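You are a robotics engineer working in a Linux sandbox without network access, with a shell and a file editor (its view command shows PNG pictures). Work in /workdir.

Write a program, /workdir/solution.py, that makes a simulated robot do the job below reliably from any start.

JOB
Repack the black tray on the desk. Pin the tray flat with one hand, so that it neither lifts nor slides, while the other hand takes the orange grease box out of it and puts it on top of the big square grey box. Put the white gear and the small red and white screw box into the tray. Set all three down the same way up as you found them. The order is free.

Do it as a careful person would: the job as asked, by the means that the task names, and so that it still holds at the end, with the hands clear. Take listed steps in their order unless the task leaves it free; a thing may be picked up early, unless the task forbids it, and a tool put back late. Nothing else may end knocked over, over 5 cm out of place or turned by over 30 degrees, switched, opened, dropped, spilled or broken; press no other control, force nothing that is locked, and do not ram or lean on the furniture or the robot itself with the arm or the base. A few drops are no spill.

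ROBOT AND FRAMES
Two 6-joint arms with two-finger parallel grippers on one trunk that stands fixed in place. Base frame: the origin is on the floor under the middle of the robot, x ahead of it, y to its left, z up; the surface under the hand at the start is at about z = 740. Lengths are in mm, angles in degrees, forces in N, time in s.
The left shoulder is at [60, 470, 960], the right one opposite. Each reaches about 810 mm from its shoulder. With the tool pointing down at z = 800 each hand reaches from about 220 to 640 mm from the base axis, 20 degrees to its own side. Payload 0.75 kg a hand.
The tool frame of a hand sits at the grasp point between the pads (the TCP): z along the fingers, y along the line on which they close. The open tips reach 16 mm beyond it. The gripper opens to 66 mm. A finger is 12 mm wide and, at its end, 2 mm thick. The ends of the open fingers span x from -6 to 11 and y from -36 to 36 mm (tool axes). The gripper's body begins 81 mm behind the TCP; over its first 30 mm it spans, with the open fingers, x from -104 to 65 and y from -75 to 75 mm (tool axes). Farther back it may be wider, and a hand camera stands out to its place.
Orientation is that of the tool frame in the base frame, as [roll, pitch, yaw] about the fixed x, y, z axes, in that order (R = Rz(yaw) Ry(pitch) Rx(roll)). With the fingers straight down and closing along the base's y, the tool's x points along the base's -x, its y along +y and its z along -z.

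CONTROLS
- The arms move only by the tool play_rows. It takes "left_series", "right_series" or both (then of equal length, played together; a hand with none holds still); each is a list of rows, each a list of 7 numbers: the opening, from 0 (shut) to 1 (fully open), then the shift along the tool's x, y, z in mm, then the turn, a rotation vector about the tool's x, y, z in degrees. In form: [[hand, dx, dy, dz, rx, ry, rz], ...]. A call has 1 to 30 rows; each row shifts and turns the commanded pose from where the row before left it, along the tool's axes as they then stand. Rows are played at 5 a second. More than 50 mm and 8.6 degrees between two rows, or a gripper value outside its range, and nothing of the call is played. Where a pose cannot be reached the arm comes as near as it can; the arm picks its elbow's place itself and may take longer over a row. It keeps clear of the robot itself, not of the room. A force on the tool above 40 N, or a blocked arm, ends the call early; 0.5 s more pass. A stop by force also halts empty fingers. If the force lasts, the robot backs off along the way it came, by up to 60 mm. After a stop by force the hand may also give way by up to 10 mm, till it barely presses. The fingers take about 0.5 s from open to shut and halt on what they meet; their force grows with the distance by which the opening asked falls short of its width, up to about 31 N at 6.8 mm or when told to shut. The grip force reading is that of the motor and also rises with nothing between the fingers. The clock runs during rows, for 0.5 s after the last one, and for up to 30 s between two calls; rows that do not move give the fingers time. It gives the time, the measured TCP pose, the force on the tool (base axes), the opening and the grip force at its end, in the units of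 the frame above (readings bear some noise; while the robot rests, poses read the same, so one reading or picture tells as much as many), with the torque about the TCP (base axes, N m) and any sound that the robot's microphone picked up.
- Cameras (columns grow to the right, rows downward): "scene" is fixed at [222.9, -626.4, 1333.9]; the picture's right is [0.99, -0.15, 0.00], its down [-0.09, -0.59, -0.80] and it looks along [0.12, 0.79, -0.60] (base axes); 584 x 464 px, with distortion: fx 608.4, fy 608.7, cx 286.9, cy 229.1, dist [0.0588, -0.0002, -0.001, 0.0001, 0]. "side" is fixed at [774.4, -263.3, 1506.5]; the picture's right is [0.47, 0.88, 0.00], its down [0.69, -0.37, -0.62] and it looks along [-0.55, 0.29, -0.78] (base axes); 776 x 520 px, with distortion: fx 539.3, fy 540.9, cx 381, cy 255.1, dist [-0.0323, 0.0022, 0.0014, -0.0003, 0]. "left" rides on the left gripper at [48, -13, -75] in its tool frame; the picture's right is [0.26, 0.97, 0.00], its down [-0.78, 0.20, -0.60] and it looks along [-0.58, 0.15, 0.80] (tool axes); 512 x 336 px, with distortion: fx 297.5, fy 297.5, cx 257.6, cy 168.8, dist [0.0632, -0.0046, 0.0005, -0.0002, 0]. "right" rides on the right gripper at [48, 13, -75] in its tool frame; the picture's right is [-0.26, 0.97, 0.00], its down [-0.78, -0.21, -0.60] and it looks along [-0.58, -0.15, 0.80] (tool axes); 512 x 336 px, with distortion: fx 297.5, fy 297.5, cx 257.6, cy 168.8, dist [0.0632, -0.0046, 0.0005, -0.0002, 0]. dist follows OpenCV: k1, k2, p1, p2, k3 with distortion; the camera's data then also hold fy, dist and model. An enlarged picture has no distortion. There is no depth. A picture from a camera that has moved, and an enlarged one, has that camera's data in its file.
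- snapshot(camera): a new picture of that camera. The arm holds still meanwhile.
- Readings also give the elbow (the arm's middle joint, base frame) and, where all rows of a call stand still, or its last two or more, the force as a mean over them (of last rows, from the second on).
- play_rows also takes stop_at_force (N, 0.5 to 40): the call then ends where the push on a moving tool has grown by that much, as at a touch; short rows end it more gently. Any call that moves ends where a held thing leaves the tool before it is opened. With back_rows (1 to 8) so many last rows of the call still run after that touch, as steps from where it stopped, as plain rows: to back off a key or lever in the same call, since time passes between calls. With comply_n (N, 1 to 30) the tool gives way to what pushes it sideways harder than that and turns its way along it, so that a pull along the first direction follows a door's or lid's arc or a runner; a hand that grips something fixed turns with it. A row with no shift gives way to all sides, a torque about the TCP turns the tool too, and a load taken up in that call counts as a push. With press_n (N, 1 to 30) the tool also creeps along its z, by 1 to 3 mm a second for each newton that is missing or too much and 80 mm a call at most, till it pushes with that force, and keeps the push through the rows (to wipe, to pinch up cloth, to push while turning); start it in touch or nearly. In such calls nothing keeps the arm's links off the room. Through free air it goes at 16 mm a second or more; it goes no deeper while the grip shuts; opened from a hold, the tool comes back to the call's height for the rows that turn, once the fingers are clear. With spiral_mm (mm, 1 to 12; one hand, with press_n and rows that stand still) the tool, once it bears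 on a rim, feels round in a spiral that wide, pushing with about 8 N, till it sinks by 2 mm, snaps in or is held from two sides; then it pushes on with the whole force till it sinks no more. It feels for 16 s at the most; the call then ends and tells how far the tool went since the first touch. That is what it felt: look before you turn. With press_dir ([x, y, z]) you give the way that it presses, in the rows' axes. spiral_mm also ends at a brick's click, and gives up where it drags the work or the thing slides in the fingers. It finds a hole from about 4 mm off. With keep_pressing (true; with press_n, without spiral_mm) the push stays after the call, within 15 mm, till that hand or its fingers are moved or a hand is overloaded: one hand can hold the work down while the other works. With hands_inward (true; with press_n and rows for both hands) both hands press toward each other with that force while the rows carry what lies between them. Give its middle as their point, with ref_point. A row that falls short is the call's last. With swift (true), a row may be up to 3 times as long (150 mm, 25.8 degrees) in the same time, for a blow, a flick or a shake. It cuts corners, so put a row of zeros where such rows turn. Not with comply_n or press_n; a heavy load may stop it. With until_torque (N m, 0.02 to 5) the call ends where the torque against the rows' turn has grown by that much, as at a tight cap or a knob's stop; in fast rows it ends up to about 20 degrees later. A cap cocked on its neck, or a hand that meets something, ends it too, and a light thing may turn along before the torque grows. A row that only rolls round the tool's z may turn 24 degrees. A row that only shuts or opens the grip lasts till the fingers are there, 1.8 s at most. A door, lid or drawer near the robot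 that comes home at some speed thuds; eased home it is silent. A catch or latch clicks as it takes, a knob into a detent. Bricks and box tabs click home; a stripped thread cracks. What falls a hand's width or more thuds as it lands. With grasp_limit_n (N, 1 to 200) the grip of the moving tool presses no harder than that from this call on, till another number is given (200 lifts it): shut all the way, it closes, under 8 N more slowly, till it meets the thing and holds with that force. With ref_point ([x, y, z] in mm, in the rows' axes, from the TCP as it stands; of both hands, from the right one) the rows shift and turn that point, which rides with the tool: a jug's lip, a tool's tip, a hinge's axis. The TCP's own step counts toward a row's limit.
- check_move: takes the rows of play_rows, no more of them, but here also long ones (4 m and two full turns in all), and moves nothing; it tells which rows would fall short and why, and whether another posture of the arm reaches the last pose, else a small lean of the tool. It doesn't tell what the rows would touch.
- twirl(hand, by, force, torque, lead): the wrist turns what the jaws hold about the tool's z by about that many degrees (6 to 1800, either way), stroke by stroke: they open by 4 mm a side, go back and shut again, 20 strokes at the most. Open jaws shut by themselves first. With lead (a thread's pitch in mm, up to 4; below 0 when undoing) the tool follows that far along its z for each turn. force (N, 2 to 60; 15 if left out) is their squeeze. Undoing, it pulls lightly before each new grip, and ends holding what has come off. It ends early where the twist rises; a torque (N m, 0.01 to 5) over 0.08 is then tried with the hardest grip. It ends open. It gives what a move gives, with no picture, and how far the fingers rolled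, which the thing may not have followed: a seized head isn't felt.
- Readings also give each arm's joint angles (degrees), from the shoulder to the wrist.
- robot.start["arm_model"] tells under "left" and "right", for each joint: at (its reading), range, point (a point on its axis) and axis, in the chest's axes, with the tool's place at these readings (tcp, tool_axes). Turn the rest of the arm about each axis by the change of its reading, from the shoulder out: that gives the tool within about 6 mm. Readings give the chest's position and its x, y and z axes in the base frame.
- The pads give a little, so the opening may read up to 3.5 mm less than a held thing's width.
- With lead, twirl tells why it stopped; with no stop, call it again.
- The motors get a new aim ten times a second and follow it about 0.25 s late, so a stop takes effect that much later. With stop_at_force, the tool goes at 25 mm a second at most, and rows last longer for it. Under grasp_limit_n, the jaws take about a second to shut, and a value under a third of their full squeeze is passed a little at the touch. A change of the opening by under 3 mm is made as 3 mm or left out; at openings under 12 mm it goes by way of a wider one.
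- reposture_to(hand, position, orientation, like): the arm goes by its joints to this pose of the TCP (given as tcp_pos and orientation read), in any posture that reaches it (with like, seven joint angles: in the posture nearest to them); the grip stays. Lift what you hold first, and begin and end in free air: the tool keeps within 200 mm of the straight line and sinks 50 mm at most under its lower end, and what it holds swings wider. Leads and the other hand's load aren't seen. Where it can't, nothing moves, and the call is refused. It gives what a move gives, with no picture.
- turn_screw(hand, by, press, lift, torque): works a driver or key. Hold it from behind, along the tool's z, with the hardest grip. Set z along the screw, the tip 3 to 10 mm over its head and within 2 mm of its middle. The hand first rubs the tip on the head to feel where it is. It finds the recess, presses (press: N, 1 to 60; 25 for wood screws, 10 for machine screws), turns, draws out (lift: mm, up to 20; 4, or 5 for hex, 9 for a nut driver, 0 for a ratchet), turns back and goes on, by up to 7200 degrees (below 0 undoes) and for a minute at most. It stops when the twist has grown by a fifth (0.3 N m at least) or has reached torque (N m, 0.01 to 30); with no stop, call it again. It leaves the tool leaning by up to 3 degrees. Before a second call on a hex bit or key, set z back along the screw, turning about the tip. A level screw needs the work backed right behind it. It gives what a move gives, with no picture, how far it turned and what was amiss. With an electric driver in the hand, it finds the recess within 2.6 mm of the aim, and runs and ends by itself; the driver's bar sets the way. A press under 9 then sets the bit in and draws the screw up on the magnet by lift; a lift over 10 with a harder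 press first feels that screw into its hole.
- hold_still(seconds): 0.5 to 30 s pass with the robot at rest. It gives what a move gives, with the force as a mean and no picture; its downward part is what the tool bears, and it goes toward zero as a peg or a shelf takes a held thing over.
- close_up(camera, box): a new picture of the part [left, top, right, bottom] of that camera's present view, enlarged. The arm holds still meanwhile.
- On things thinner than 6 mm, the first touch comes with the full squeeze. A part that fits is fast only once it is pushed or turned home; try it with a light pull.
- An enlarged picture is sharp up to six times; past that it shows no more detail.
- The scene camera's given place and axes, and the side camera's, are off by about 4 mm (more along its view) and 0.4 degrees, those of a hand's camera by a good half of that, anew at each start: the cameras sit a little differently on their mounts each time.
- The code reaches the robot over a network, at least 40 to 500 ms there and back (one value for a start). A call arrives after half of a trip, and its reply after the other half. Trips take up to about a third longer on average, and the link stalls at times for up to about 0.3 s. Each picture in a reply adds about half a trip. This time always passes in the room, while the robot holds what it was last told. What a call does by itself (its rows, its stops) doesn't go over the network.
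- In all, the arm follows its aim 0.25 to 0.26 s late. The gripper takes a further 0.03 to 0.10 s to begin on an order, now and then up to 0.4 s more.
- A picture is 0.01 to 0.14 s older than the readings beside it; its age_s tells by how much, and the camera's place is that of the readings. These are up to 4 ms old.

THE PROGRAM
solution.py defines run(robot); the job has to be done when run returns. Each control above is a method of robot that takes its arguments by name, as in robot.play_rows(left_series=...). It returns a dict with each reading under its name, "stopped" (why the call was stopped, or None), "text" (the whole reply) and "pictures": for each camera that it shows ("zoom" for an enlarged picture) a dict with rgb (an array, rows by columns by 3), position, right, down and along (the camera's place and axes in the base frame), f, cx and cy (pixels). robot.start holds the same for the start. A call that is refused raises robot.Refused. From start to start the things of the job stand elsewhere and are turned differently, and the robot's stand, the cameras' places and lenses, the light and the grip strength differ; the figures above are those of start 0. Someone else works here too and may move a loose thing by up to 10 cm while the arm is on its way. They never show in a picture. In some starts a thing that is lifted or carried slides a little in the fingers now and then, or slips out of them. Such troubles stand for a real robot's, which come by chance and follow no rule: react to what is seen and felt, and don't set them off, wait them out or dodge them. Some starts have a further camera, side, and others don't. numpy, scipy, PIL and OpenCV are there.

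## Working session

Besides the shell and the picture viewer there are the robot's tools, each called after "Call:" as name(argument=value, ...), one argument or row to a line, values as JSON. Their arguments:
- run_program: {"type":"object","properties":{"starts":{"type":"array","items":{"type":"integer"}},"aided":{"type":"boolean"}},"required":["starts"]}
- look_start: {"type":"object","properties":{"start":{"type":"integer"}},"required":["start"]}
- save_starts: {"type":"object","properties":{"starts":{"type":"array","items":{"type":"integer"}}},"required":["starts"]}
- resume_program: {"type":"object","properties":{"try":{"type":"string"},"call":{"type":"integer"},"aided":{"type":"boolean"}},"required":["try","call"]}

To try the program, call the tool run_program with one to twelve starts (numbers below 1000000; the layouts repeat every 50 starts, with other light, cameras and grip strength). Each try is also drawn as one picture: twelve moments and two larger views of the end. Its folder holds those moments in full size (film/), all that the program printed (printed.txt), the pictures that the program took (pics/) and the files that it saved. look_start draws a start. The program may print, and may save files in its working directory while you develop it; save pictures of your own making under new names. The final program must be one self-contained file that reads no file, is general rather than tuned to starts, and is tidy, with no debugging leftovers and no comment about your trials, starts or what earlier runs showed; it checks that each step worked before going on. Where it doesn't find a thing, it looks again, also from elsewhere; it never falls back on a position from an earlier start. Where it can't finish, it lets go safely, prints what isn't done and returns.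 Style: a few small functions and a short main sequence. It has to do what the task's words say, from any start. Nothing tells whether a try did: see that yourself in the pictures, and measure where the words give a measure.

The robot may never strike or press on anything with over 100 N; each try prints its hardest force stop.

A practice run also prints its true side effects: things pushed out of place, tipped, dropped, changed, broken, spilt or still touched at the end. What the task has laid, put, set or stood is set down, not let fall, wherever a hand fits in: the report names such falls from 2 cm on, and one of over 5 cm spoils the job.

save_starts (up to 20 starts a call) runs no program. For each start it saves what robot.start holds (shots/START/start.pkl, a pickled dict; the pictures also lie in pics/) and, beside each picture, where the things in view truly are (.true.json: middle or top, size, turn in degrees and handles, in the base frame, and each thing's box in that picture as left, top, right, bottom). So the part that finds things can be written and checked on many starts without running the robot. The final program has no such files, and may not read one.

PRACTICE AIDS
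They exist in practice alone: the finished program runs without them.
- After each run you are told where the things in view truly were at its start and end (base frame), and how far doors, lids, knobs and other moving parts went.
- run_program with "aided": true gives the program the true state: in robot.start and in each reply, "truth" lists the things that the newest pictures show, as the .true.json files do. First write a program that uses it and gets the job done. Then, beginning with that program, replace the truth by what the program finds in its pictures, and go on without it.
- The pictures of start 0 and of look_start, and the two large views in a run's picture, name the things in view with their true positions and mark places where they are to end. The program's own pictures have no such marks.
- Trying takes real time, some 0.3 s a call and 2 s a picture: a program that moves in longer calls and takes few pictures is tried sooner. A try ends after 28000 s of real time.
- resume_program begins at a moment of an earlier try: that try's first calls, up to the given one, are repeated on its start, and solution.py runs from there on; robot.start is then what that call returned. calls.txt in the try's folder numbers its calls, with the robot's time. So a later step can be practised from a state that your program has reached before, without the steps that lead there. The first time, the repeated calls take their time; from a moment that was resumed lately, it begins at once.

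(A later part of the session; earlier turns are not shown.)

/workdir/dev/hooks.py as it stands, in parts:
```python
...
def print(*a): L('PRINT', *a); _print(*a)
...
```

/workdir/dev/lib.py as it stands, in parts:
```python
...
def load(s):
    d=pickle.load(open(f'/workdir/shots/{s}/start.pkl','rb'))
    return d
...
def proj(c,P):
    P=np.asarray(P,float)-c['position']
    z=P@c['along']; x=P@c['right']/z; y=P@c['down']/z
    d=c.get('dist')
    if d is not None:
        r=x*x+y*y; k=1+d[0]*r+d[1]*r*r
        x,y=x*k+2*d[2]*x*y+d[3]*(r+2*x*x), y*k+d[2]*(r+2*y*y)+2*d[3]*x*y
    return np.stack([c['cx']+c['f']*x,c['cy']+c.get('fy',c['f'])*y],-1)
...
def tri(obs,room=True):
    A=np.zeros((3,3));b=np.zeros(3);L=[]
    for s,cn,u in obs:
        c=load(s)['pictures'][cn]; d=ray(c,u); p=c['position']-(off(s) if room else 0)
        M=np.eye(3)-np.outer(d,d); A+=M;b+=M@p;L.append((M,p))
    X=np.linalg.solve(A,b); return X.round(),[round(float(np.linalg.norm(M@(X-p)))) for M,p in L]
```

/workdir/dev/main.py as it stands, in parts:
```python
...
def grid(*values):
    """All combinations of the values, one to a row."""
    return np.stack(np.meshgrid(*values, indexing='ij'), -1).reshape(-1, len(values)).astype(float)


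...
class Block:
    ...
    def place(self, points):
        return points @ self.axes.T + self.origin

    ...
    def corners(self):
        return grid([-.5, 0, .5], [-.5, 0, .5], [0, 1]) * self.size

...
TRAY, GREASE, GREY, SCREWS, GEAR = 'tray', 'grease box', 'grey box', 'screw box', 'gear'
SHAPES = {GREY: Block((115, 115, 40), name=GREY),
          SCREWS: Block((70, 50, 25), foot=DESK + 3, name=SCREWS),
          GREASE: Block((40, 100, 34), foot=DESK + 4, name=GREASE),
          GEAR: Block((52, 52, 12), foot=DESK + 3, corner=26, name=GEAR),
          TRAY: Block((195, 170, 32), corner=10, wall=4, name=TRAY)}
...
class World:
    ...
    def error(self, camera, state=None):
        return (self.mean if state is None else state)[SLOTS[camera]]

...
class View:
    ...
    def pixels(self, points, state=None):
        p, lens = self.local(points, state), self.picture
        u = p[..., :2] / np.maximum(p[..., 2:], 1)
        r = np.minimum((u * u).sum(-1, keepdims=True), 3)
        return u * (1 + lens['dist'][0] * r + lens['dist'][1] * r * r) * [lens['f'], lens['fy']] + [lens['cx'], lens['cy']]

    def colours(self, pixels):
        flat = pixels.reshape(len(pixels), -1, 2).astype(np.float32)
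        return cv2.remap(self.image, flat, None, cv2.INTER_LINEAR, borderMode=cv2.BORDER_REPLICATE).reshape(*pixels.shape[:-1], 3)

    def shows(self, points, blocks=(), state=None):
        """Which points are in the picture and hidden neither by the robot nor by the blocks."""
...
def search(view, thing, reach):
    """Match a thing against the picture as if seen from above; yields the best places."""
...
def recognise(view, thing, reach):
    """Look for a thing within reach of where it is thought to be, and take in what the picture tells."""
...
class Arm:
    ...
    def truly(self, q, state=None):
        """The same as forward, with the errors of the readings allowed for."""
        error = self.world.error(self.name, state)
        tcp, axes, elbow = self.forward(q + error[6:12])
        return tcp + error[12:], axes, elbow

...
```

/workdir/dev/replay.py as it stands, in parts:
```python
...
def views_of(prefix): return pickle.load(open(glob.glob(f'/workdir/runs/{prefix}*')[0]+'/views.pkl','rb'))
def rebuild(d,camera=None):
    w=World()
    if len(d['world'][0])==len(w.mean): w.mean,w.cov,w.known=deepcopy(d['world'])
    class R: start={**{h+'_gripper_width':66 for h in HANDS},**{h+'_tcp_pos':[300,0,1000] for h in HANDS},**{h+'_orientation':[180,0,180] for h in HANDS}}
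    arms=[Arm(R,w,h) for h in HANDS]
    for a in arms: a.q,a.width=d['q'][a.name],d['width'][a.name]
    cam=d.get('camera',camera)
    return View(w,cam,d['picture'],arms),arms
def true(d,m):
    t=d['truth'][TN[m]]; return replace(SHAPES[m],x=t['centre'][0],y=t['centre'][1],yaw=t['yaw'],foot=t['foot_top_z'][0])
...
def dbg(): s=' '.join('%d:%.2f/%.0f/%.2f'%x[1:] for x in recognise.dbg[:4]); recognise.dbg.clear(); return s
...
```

```bash
cd /workdir; cat > dev/lg.sh <<'EOF'
# usage: lg.sh runprefix from to
awk -v a=$2 -v b=$3 '$1>=a && $1<=b' /workdir/runs/$1*/log.txt | sed 's/the force on the tool passed its limit at 40 N (the readings are from after the stop); the commanded pose is now the measured one//; s/ j \[[^]]*\]//; s/\(\(([^)]*) \)\{4\}\)\(([^)]*) \)\+/\1... /' | cut -c1-${4:-200}
EOF
sh dev/lg.sh 021_start175 82 122 | grep -v 'scene\|side'; echo; sh dev/lg.sh 021_start150 118 131| grep -v 'scene\|side'
```

```text
 82   152   move r [343 -27 778 91 -1 7] off [-2.0 -0.9 0.3 -0.1 0.2 0.1] F [-0 -2 5] w 48.2  e78
 83   153   move r [343 -27 770 91 -1 7] off [2.2 0.5 1.5 0.5 0.1 0.2] F [-10 -13 5] w 48.2 P e77
 84   154   move r [343 -27 762 91 -1 7] off [0.6 -0.8 -1.2 0.4 0.1 -0.2] F [-7 -11 5] w 48.2 P e77
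 85   156   move r [343 -27 752 91 -1 7] off [1.5 0.3 7.3 -0.3 -0.0 0.1] F [-6 -12 14] w 48.2 P e77
 86   157   move r [344 -27 759 91 -1 7] off [0.0 0.3 0.1 0.1 -0.1 0.1] F [-5 -9 6] w 48.2  e78
 87   158 grip r 60 -> 60.2 force 0.1
 88   161   move r [343 -27 808 91 -0 7] off [0.3 0.3 -0.4 0.3 -0.2 -0.2] F [0 -0 -10] w 60.2  e76
 89   161 see#24 right gear 40 OK (0.79 0 0.90 2 0.08) at [346 -25 742 29] err [0.3 2.4 2.0 4.4] TILTED [740.0, 764.0]
 89   161 transfer gear risk 1.0 done
 90   165   move r [140 -240 1020 60 0 0] off [-0.4 -2.9 3.9 -0.3 -0.2 1.5] F [5 12 4] w 60.2  e119
 91   166 grip l 66.0 -> 66.0 force 0.1
 92   170   move l [321 41 870 -80 0 5] off [2.8 -0.6 -9.4 -0.1 -0.1 -1.0] F [-10 17 1] w 66.0  e79
 93   170 see#25 left gear 130 OK (0.83 0 0.79 2 0.11) (0.83 1 0.90 3 0.11) (0.83 2 1.00 3 0.11) at [346 -24 742 29] err [0.3 3.1 2.1 4.5] TILTED [740.0, 764.0]
 93   170 grip l 66.0 -> 66.0 force 0.0
 94   173   move l [343 -19 816 -61 -0 21] off [0.8 1.0 -0.4 0.1 0.2 -0.3] F [2 -3 6] w 66.0  e82
 95   173 see#26 left gear 0 OK (0.00 0 0.97 1 0.13) at [346 -24 742 29] err [0.2 3.3 2.1 4.3] TILTED [740.0, 764.0]
 96   175   move l [343 -19 788 -61 -0 21] off [-0.0 -1.4 0.7 0.1 -0.3 0.3] F [2 -4 6] w 66.0  e83
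 97   175 see#27 left gear 0 OK (0.00 0 0.96 2 0.16) at [346 -23 742 29] err [-0.0 3.7 2.0 4.4] TILTED [740.0, 764.0]
 98   176   move l [343 -18 776 -61 -0 21] off [-0.1 0.8 -0.1 -0.2 0.1 -0.3] F [3 -4 5] w 66.0  e84
 99   177   move l [343 -18 767 -61 -0 21] off [-0.2 -0.1 -0.8 0.2 -0.0 0.1] F [0 1 5] w 66.0 P e84
100   179   move l [343 -18 760 -61 -0 21] off [0.5 -1.1 0.6 0.1 -0.2 0.2] F [-9 15 6] w 66.0 P e84
101   180 grip l 0 -> 15.6 force 32.7
101   180 PRINT the fingers missed the gear
102   182 grip l 25.6 -> 25.6 force 0.0
103   185   move l [346 -24 836 -61 -0 22] off [-1.2 4.5 -7.3 0.2 0.1 -1.0] F [1 -3 -8] w 25.6  e82
104   189   move l [240 300 1020 -50 0 0] off [-0.8 2.1 1.7 -0.2 -0.3 1.5] F [10 -10 3] w 25.6  e120
105   191 grip l 66.0 -> 65.6 force 0.0
106   192 grip r 66.0 -> 66.0 force 0.1
106   192 grip r 66.0 -> 66.0 force 0.1
107   192 grip l 66.0 -> 65.6 force 0.1
108   198   move l [324 34 870 -80 0 5] off [-0.3 -0.0 -5.2 0.4 -0.7 -1.0] F [-10 16 1] w 65.6  e79
109   198 see#33 left gear 130 OK (0.84 0 0.96 1 0.10) at [349 -31 742 26] err [0.9 2.8 2.0 3.6] TILTED [740.0, 764.0]
109   198 grip l 66.0 -> 65.6 force 0.0
110   200   move l [346 -26 815 -64 -0 21] off [-1.0 2.4 -0.3 0.1 0.1 -0.0] F [2 -4 6] w 65.6  e82
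111   200 see#34 left gear 0 OK (0.00 0 0.98 1 0.13) at [349 -31 742 26] err [0.9 2.8 1.9 3.8] TILTED [740.0, 764.0]
112   202   move l [346 -26 788 -64 -0 21] off [0.3 -1.6 -1.5 -0.3 0.1 -0.1] F [-9 16 5] w 65.6  e81
113   202 see#35 left gear 0 OK (0.00 0 0.94 0 0.15) at [349 -31 742 26] err [0.8 2.9 1.8 3.8] TILTED [740.0, 764.0]
114   203   move l [346 -26 776 -64 -0 21] off [-0.6 0.3 -0.2 0.0 -0.1 -0.2] F [1 -4 7] w 65.6  e82
115   204   move l [346 -26 766 -64 -0 21] off [1.5 -0.7 0.6 -0.1 0.1 0.4] F [2 -5 5] w 65.6 P e82
116   206   move l [346 -26 760 -64 -0 21] off [1.6 -0.6 0.5 -0.1 0.2 0.3] F [-6 14 6] w 65.6 P e82
117   207 grip l 0 -> 0.0 force 24.7
117   207 PRINT the fingers missed the gear
118   210   move l [348 -28 832 -64 0 22] off [-0.3 3.0 -4.5 -0.4 0.6 -0.2] F [0 1 -9] w 0.0  e81
119   214   move l [240 300 1020 -50 0 0] off [-2.4 1.4 3.6 0.2 -0.4 1.5] F [9 -10 3] w 0.0  e120
120   216 grip l 66.0 -> 66.0 force 0.0
120   216 grip r 66.0 -> 66.0 force 0.1
120   216 grip r 66.0 -> 66.0 force 0.1
121   216 grip l 66.0 -> 66.0 force 0.0
122   222   move l [330 9 871 -80 0 5] off [-1.5 0.1 -7.3 0.1 -0.7 -0.9] F [-10 18 1] w 66.0  e71

118   258   move r [140 -240 1020 60 0 0] off [-0.7 -4.0 1.9 -0.0 -0.6 1.7] F [5 12 2] w 60.5  e120
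119   259 grip l 66.0 -> 66.1 force 0.1
120   263   move l [318 40 871 -80 0 5] off [2.0 0.4 -11.7 -0.3 -0.4 -1.7] F [-11 18 2] w 66.1  e79
121   263 see#44 left gear 130 OK (0.85 0 0.73 2 0.10) (0.85 1 0.83 2 0.10) (0.85 2 0.94 3 0.10) (0.85 3 0.98 0 0.09) at [344 -25 743 -60] err [-4.0 2.2 4.0 4.0] TILTED [739.0, 764.0]
121   263 grip l 66.0 -> 66.1 force 0.0
122   267   move l [338 -21 816 -30 -0 28] off [0.0 0.3 0.5 -0.1 0.0 0.0] F [2 -4 6] w 66.1  e85
123   267 see#45 left gear 0 OK (0.00 0 0.92 1 0.09) at [344 -25 743 -60] err [-4.2 2.3 3.9 4.0] TILTED [739.0, 764.0]
124   270   move l [337 -21 789 -30 -0 28] off [1.2 0.7 -1.0 0.2 0.2 -0.1] F [3 -3 6] w 66.1  e85
125   270 see#46 left gear 0 OK (0.00 0 0.92 1 0.11) at [344 -25 743 -60] err [-4.1 2.4 3.8 4.1] TILTED [739.0, 764.0]
126   272   move l [337 -21 777 -30 -0 28] off [-1.3 -1.8 0.1 -0.1 -0.0 0.6] F [1 -5 5] w 66.1  e86
127   273   move l [337 -21 768 -30 -0 28] off [-0.9 0.5 -0.4 0.2 -0.1 -0.4] F [-8 16 5] w 66.1 P e85
128   274   move l [337 -21 761 -30 -0 28] off [-0.0 1.0 -0.1 0.3 0.0 -0.4] F [-6 13 6] w 66.1 P e85
129   276 grip l 0 -> 0.0 force 25.8
129   276 PRINT the fingers missed the gear
130   279   move l [338 -22 832 -30 -0 28] off [-1.8 2.6 -1.9 0.1 -0.1 -0.9] F [-2 3 -10] w 0.0  e85
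131   284   move l [240 300 1020 -50 0 0] off [-2.0 2.3 4.4 0.3 -0.2 1.2] F [9 -10 4] w 0.0  e119
```

```bash
cd /workdir/dev; cat > t8.py <<'EOF'
exec(open('replay.py').read())
ims=[]
for run,n in [('021_start175',27),('021_start175',25),('021_start150',46),('021_start150',44),('019_start118',48),('019_start118',46)]:
    V=[d for d in views_of(run) if 'camera' in d]; d=V[n]   # world after this look
    d=dict(V[n-1],world=V[n]['world']); v,arms=rebuild(d); a=v.arm
    tcp,R,_=a.truly(a.q); im=cv2.resize(v.picture['rgb'][:,:,::-1],None,fx=2,fy=2,interpolation=cv2.INTER_CUBIC)
    im=(255*(im/255.)**.55).astype(np.uint8)
    for s in(-1,1):
        for x in(-6,6):
            u=v.pixels(tcp+R@[x,s*a.width/2,16]); cv2.circle(im,tuple(((u+.5)*2-.5).round().astype(int)),3,(0,0,255),-1)
    print(run,n,v.world.error(a.name).round(1))
    ims.append(im[100:460,200:950])
cv2.imwrite('v.png',np.vstack([np.hstack(ims[i:i+2]) for i in range(0,6,2)]))
EOF
python t8.py
```

```text
021_start175 27 [ 0.1  0.1  0.   1.1  1.6 -2.9  0.1  0.3  0.  -0.4  0.5 -1.6  2.4 -3.9 -1.2]
021_start175 25 [ 0.1  0.   0.   1.1  1.2 -2.7  0.2  0.4  0.1 -0.5 -0.4 -1.1  0.6 -2.  -2.5]
021_start150 46 [-0.   0.1  0.1  0.6  3.7  2.5 -0.7  0.4  0.3  2.5  0.6 -0.7  1.7 -2.6 -0.6]
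021_start150 44 [-0.1  0.   0.  -0.1  3.3  2.4 -0.7  0.5  0.1  2.4  0.2 -0.2  0.6 -1.8 -2.9]
019_start118 48 [ 0.1 -0.   0.  -0.3  2.2  0.8  0.2  0.2  0.1 -0.6 -0.6 -3.7 -4.2  1.3  0.5]
019_start118 46 [ 0.  -0.   0.  -0.1  1.8  1.2  0.2  0.2  0.1 -0.5 -0.9 -3.6 -4.4  1.7 -0.5]
```

View /workdir/dev/v.png

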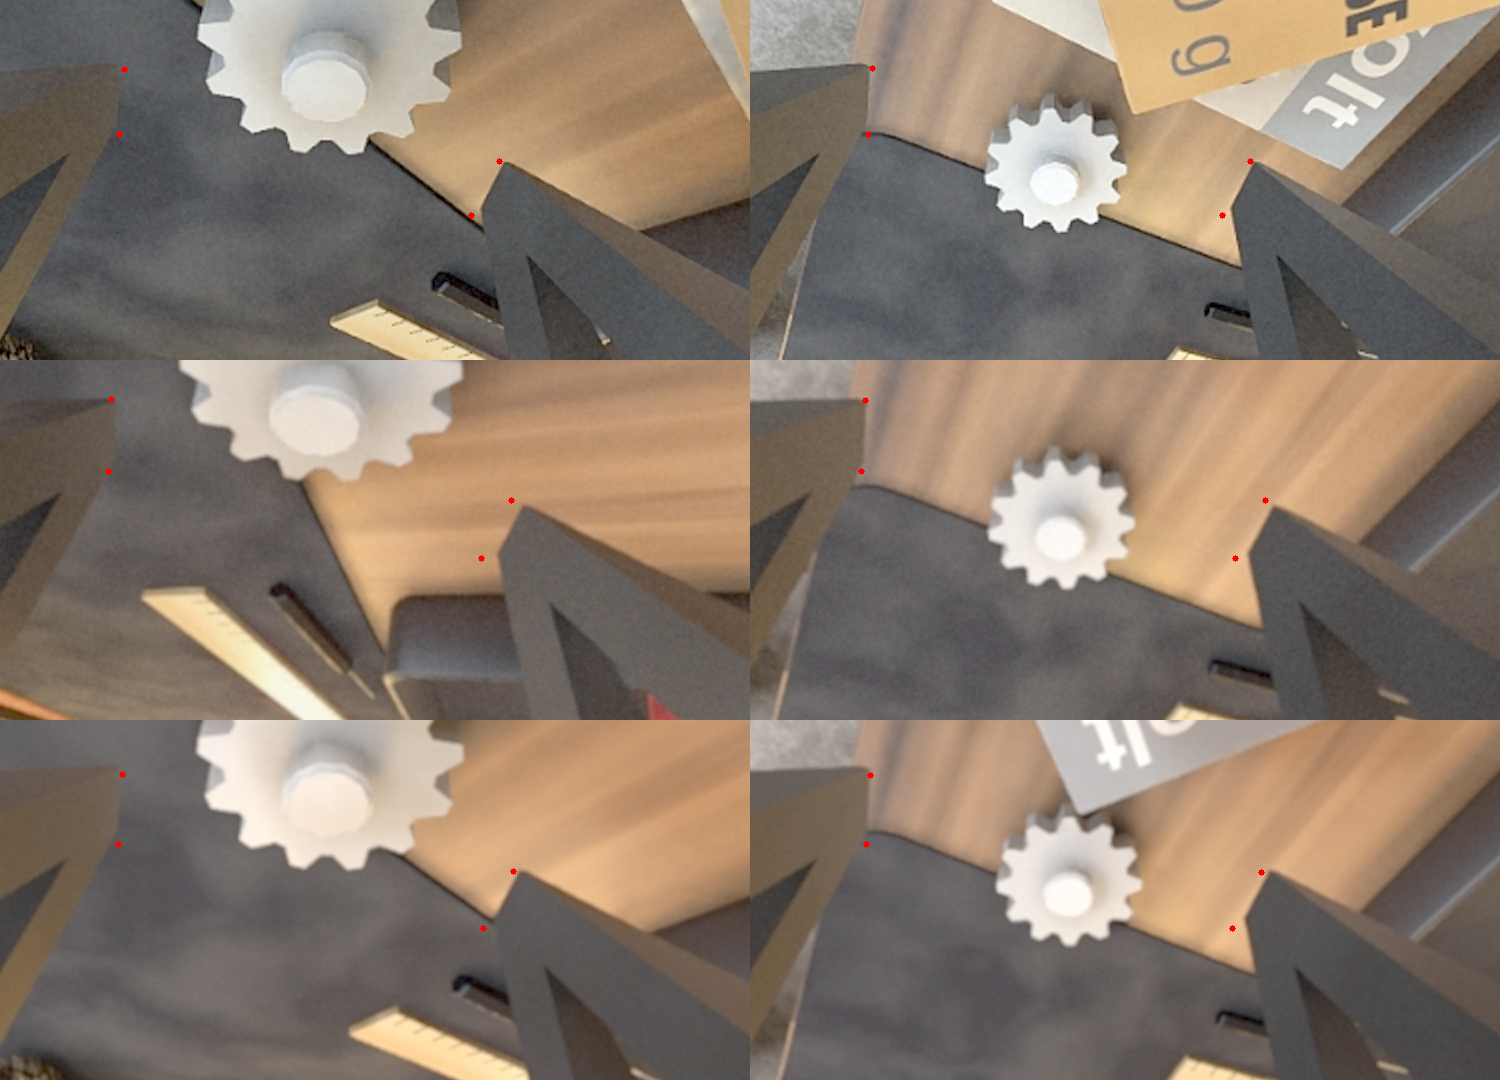

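```bash
cd /workdir; sh dev/lg.sh 021_start150 140 147 | grep -v 'scene\|side'; echo;  sh dev/lg.sh 021_start177 8 24 | grep -v 'scene\|side\|TRAY'; echo; sh dev/lg.sh 021_start197 116 126 | grep -v 'scene\|side\|move'; echo; sh dev/lg.sh 021_start150 1 9 | grep -v 'move'; echo;  sh dev/lg.sh 021_start182 1 9 | grep -v 'move'
```

```text
140   305   move l [356 -30 789 -16 -0 28] off [0.4 0.6 -0.5 -0.2 -0.0 -0.3] F [-7 18 4] w 66.1  e75
141   305 see#61 left gear 0 OK (0.00 0 0.83 3 0.09) (0.00 1 0.96 2 0.10) at [365 -32 743 13] err [-3.5 1.8 3.5 4.6] TILTED [739.0, 765.0]
142   308   move l [357 -30 776 -17 -0 28] off [-0.1 -1.4 -1.7 0.1 0.3 0.2] F [-1 1 6] w 66.1  e75
143   309   move l [357 -30 766 -17 -0 28] off [-0.1 -0.6 1.1 -0.0 -0.6 0.1] F [2 -6 5] w 66.1 P e76
144   311   move l [357 -30 761 -17 -0 28] off [0.5 -0.1 3.0 0.2 -0.4 0.3] F [-5 11 6] w 66.1 P e76
145   312 STOPPED stopped in row 1 (left hand):  {'left_ft_force': [-0.5, -1.4, 0.9], 'left_mean force': [-5.26, 11.83, 8.02], 'left_grip_force': 0.1, 'right_ft_force': [0.4, 4.4, 4.3], 'right_mean fo
145   312 PRINT stopped in row 1 (left hand): 
146   315   move l [356 -33 837 -17 -1 28] off [-0.3 3.5 -7.9 0.1 0.7 -0.8] F [-2 2 -9] w 0.0  e75
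147   319   move l [240 300 1020 -50 0 0] off [-1.0 2.2 4.7 -0.0 -0.5 1.9] F [8 -11 3] w 0.0  e119

  8    24 see#8 right grease box 130 OK (0.75 0 0.98 2 0.10) at [522 95 744 0] err [0.9 -2.4 0.1 -0.6]
  8    24 see#9 right tray 45 OK (0.57 0 0.88 1 0.00) at [462 105 740 1] err [3.4 -0.8 -0.1 -0.2]
  8    24 plan_pinned 5.2 pin [401 33 780 1 50 0] grasp [518 95 777 90 -20 0] land [267 130 815 41 0 0]
  9    31 grip r 0 -> 0.0 force 26.3
 10    35   move r [401 33 825 1 50 0] off [-3.0 -1.2 -0.8 -0.9 -0.3 -1.0] F [3 3 4] w 0.0  e85
 11    37   move r [401 33 805 1 50 0] off [1.2 0.9 1.4 0.6 0.1 0.6] F [-12 -12 5] w 0.0  e83
 12    38   move r [401 33 790 1 50 0] off [0.8 0.5 1.3 0.6 0.3 0.8] F [-5 -5 6] w 0.0  e84
 14    41 press {'right_mean force': [1.64, 1.4, 5.29], 'right_still pressing with': 8}
 15    44 press {'right_mean force': [0.1, 0.94, 12.66], 'right_still pressing with': 8}
 15    44 press_down [400.9 30.5 773.3 1.3 52.2 1.4] F [3 3 12]
 17    46 grip l 50 -> 49.9 force 0.1
 18    52   move l [518 95 832 90 -20 0] off [1.9 -0.9 -8.0 -0.5 0.6 0.5] F [-16 14 3] w 49.9  e61
 19    52 see#10 left grease box 0 OK (0.00 0 1.00 3 0.10) at [521 95 744 0] err [-1.1 -2.7 0.1 -0.5]
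 20    55   move l [515 95 810 90 -20 0] off [-2.3 1.2 -5.0 -0.2 0.3 0.7] F [18 -17 -6] w 49.9  e65
 21    55 see#11 left grease box 0 OK (0.00 0 1.00 1 0.11) at [520 96 744 1] err [-1.7 -2.5 0.1 -0.3]
 22    57   move l [515 95 798 91 -20 0] off [0.8 -1.1 4.2 0.0 -0.0 -0.3] F [0 -1 6] w 49.9  e65
 23    59   move l [515 95 793 91 -20 0] off [2.7 -2.5 8.2 0.2 -0.8 -0.6] F [6 -6 13] w 49.9 P e66
 24    60 grip l 59.9 -> 59.3 force 0.1

116   250 grip l 66.0 -> 66.1 force 0.0
118   254 see#37 left gear 130 OK (0.80 0 0.60 2 0.13) (0.80 1 0.83 2 0.13) (0.80 2 0.96 3 0.13) (0.80 3 1.00 0 0.12) at [348 -20 743 29] err [0.2 -0.5 3.7 3.5] TILTED [739.0, 764.0]
118   254 grip l 66.0 -> 66.1 force 0.1
120   261 grip l 66.0 -> 66.1 force 0.1
121   262 grip r 66.0 -> 66.1 force 0.2
121   262 grip r 66.0 -> 66.1 force 0.2
122   262 grip r 66.0 -> 66.1 force 0.2
124   268 see#43 right gear 130 OK (0.81 0 1.00 0 0.10) at [348 -21 743 29] err [-0.3 -0.9 3.7 3.6] TILTED [739.0, 764.0]
124   268 see#44 right grey box 45 NO  
124   268 see#45 right grease box 45 OK (0.57 0 0.90 2 0.07) at [326 81 780 -31] err [0.9 -0.8 -0.2 -0.9]
124   268 grip r 66.0 -> 66.1 force 0.0
126   271 see#46 right gear 0 OK (0.00 0 0.97 0 0.10) at [348 -21 743 29] err [-0.4 -0.7 3.7 3.8] TILTED [739.0, 764.0]

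  1     0 see#1 scene grey box 330 OK (0.79 0 0.97 0 0.08) at [314 189 740 16] err [-2.5 5.4 -0.0 -0.3]
  1     0 see#2 scene screw box 330 OK (0.88 0 1.00 0 0.09) at [315 -80 743 142] err [-2.9 4.1 0.1 0.2]
  1     0 see#3 scene grease box 330 NO (0.52 0 0.63 0 0.19) (0.50 0 0.68 0 0.18) (0.45 0 0.51 0 0.18) 
  1     0 see#4 scene gear 330 NO (0.65 0 0.49 0 1.00) (0.59 0 0.75 0 1.00) (0.57 0 0.56 0 1.00) 
  1     0 see#5 scene tray 330 NO  
  2     0 see#6 side grease box 330 OK (0.90 0 1.00 0 0.07) at [528 4 744 270] err [-1.8 -1.1 0.0 -0.1]
  2     0 see#7 side gear 330 OK (0.93 0 0.94 1 0.08) at [347 -189 743 -22] err [0.9 -3.6 0.1 4.4]
  2     0 see#8 side tray 330 OK (0.92 0 0.88 0 0.00) at [541 65 740 90] err [1.1 -1.8 -0.0 -0.4]
  4    16 grip l 66.0 -> 66.1 force 0.1
  6    18 see#9 left grey box 130 OK (0.84 0 0.98 2 0.08) at [313 194 740 16] err [-3.5 9.8 -0.1 -0.4]
  6    18 see#10 left screw box 45 OK (0.60 0 0.96 11 0.11) at [316 -78 742 143] err [-1.6 5.7 -1.0 0.7]
  7    22 grip r 66.0 -> 66.1 force 0.1
  9    26 see#11 right grease box 130 OK (0.75 0 0.97 3 0.11) at [525 3 744 270] err [-5.0 -2.5 -0.1 -0.2]
  9    26 see#12 right tray 45 OK (0.70 0 0.91 2 0.00) at [538 68 740 90] err [-2.5 0.8 0.4 -0.1]
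  9    26 plan_pinned 7.8 pin [458 42 780 159 -49 -41] grasp [531 8 778 -0 -15 21] land [315 191 816 61 0 21]

  1     0 see#1 scene grey box 330 OK (0.77 0 1.00 0 0.08) at [332 159 740 191] err [-6.1 0.7 0.0 -0.2]
  1     0 see#2 scene screw box 330 OK (0.82 0 1.00 0 0.14) at [375 -74 743 95] err [-7.2 0.9 0.1 -0.4]
  1     0 see#3 scene grease box 330 OK (0.78 0 1.00 0 0.14) at [522 6 744 270] err [-8.0 1.2 0.1 -0.4]
  1     0 see#4 scene gear 330 OK (0.93 0 0.88 0 0.06) at [397 -192 743 3] err [-9.6 3.7 0.1 3.0]
  1     0 see#5 scene tray 330 NO  
  2     0 see#6 side tray 330 NO  
  5    16 see#7 scene tray 330 NO  
  6    16 see#8 side tray 330 NO  
  8    24 see#9 left grey box 45 OK (0.71 0 0.95 3 0.11) at [334 158 740 191] err [-4.3 0.2 -0.3 -0.2]
  8    24 see#10 left grease box 45 OK (0.64 0 0.92 1 0.11) at [525 3 744 270] err [-5.0 -1.9 0.2 -0.4]
  8    24 see#11 left tray 330 OK (0.63 0 0.93 0 0.00) at [537 66 740 89] err [-3.5 -0.7 -0.2 -0.7]
  8    24 grip l 66.0 -> 66.0 force 0.0
```

```bash
cd /workdir/dev; cat > sh2.py <<'EOF'
import sys,cv2,glob,numpy as np
fs=[glob.glob(f"/workdir/runs/{a.split(':')[0]}*")[0]+f"/see{int(n):02d}.jpg" for a in sys.argv[1:] for n in a.split(':')[1].split(',')]
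ims=[cv2.resize(cv2.imread(f),(512,380),interpolation=cv2.INTER_AREA) for f in fs]; c=3 if len(ims)>4 else 2; ims+=[ims[0]*0]*(-len(ims)%c)
cv2.imwrite('/workdir/dev/v.png',np.vstack([np.hstack(ims[i:i+c]) for i in range(0,len(ims),c)]))
EOF
python sh2.py 021_start150:5,49 021_start182:5,6,41 021_start159:15,19,23,33
```

```text
(no output)
```

View /workdir/dev/v.png

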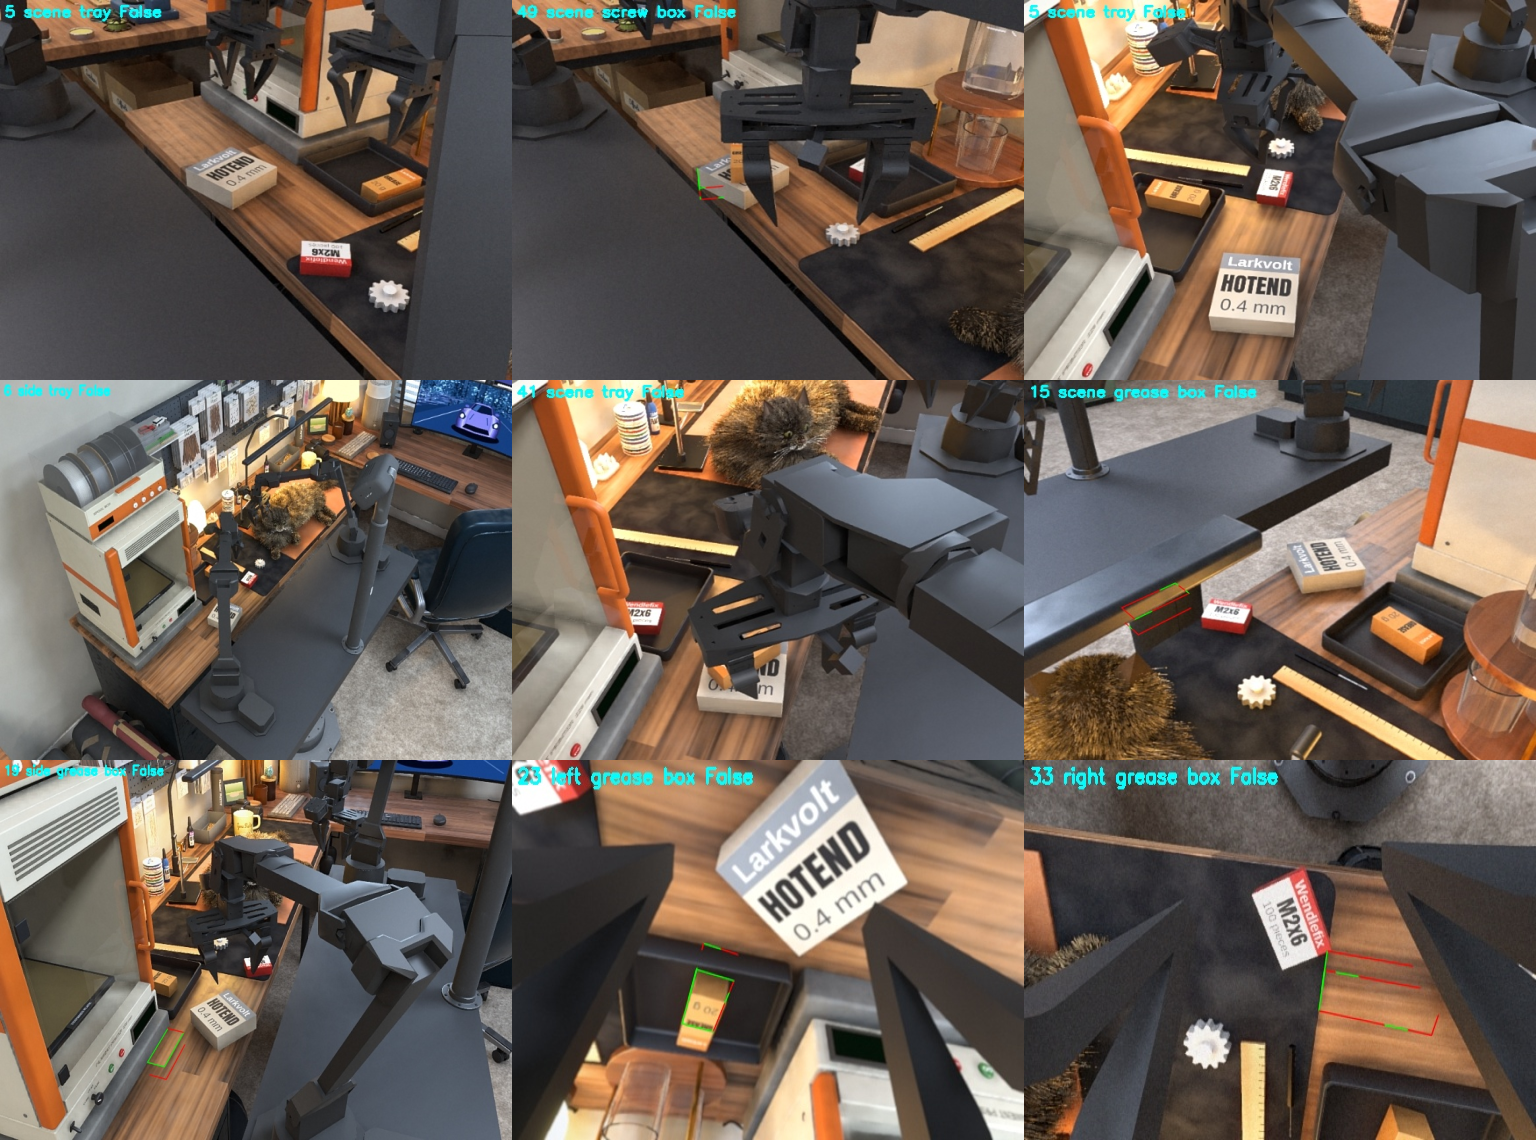

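```bash
cd /workdir/dev; sh lg.sh 021_start159 19 45 260 | grep 'grease' | head -12; cat > t9.py <<'EOF'
exec(open('replay.py').read())
V=[d for d in views_of('021_start159') if 'camera' in d]
ims=[]
for n in (15,23):
    d=V[n-1]; v,arms=rebuild(d); t=true(d,GREASE); print(t)
    print('shows',v.shows(t.place(t.corners()[1::2])))
    search.all=[]; g=list(search(v,replace(SHAPES[GREASE],x=420,y=60),330)); print(np.array(search.all))
    search.all=[]; g=list(search(v,t,20)); print(np.array(search.all))
    print(recognise(v,t,20),dbg())
    G=grid(np.arange(-80,80,.5),np.arange(-80,80,.5),0).reshape(320,320,3)+[t.x,t.y,t.top]
    ims.append(cv2.resize(v.colours(v.pixels(G))[:,:,::-1].clip(0,255).astype(np.uint8),(512,512)))
import lib
S=lib.load(0); c=S['pictures']['scene']
G=grid(np.arange(250,762,1.),np.arange(-400,112,1.),743).reshape(512,512,3)
u=lib.proj(c,G).astype(np.float32); im=cv2.remap(c['rgb'][:,:,::-1].copy(),u,None,cv2.INTER_LINEAR); im=(255*(im/255.)**.6).astype(np.uint8)
for x in range(300,760,50): cv2.putText(im,str(x),(0,x-250),0,.4,(0,255,255)); im[x-250,::6]=(0,255,255)
for y in range(-350,112,50): cv2.putText(im,str(y),(y+400,10),0,.4,(0,255,255)); im[::6,y+400]=(0,255,255)
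ims.append(im); cv2.imwrite('v.png',np.hstack(ims))
EOF
python t9.py
```

```text
 20    50 see#10 left grease box 0 NO (0.00 0 0.27 3 0.41) (0.00 1 0.55 0 0.41) (0.00 2 0.27 1 0.41) (0.00 3 0.57 0 0.41) 
 20    50 see#11 left grease box 30 NO  
 20    50 PRINT the grease box is not under the left hand
 29    72 see#14 scene grease box 0 NO (0.00 0 0.16 0 0.40) (0.00 1 0.27 0 0.42) 
 29    72 see#15 scene grease box 330 NO (0.58 0 0.17 0 0.40) (0.58 1 0.18 0 0.23) (0.57 0 0.15 0 0.40) (0.57 1 0.31 0 0.29) ... 
 30    72 see#18 side grease box 0 NO (0.00 0 0.61 0 0.42) (0.00 1 0.61 0 0.42) 
 30    72 see#19 side grease box 330 NO (0.70 0 0.33 27 0.25) (0.70 1 0.64 0 0.24) (0.53 0 0.31 18 0.32) (0.53 1 0.53 0 0.30) ... 
 32    79 see#22 left grease box 0 NO (0.00 0 0.00 0 0.43) (0.00 1 0.22 0 0.42) (0.00 2 0.20 0 0.42) (0.00 3 0.22 0 0.42) 
 32    79 see#23 left grease box 330 NO (0.75 0 0.00 0 0.43) (0.75 1 0.76 0 0.16) (0.75 2 0.28 42 0.32) (0.75 3 0.81 0 0.16) ... 
 33    79 see#24 scene grease box 0 NO (0.00 0 0.15 0 0.41) (0.00 1 0.23 0 0.41) 
 33    79 see#25 scene grease box 330 NO (0.58 0 0.15 0 0.41) (0.58 1 0.27 0 0.26) (0.56 0 0.15 0 0.41) (0.56 1 0.21 0 0.24) ... 
 35    86 see#27 left grease box 0 NO (0.00 0 0.01 0 0.39) (0.00 1 0.18 0 0.39) (0.00 2 0.12 0 0.39) (0.00 3 0.14 0 0.39) 
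Block(size=(40, 100, 34), x=545.0, y=65.0, foot=744.0, yaw=-98.0, corner=0.0, wall=0.0, name='grease box', lean=0.0, tilt=0.0)
shows [ True  True  True  True  True  True  True  True  True]
[[   0.6  210.  -132.   180. ]
 [   0.6  207.   -72.   180. ]
 [   0.6  210.  -153.   180. ]]
[[  0.6 542.   65.  262.5]
 [  0.4 551.   47.  105. ]
 [  0.4 530.   47.  240. ]]
True 0:0.15/0/0.40 1:0.99/0/0.12
Block(size=(40, 100, 34), x=545.0, y=65.0, foot=744.0, yaw=-98.0, corner=0.0, wall=0.0, name='grease box', lean=0.0, tilt=0.0)
shows [ True  True  True  True  True  True  True  True  True]
[[  0.8 543.   69.  262.5]
 [  0.6 489.   72.  270. ]
 [  0.5 510.   72.   82.5]]
[[  0.8 542.   68.  262.5]
 [  0.3 527.   83.  105. ]
 [  0.3 563.   65.   82.5]]
False 0:0.00/0/0.42 1:0.69/0/0.16 2:0.31/42/0.31 3:0.81/0/0.16
```

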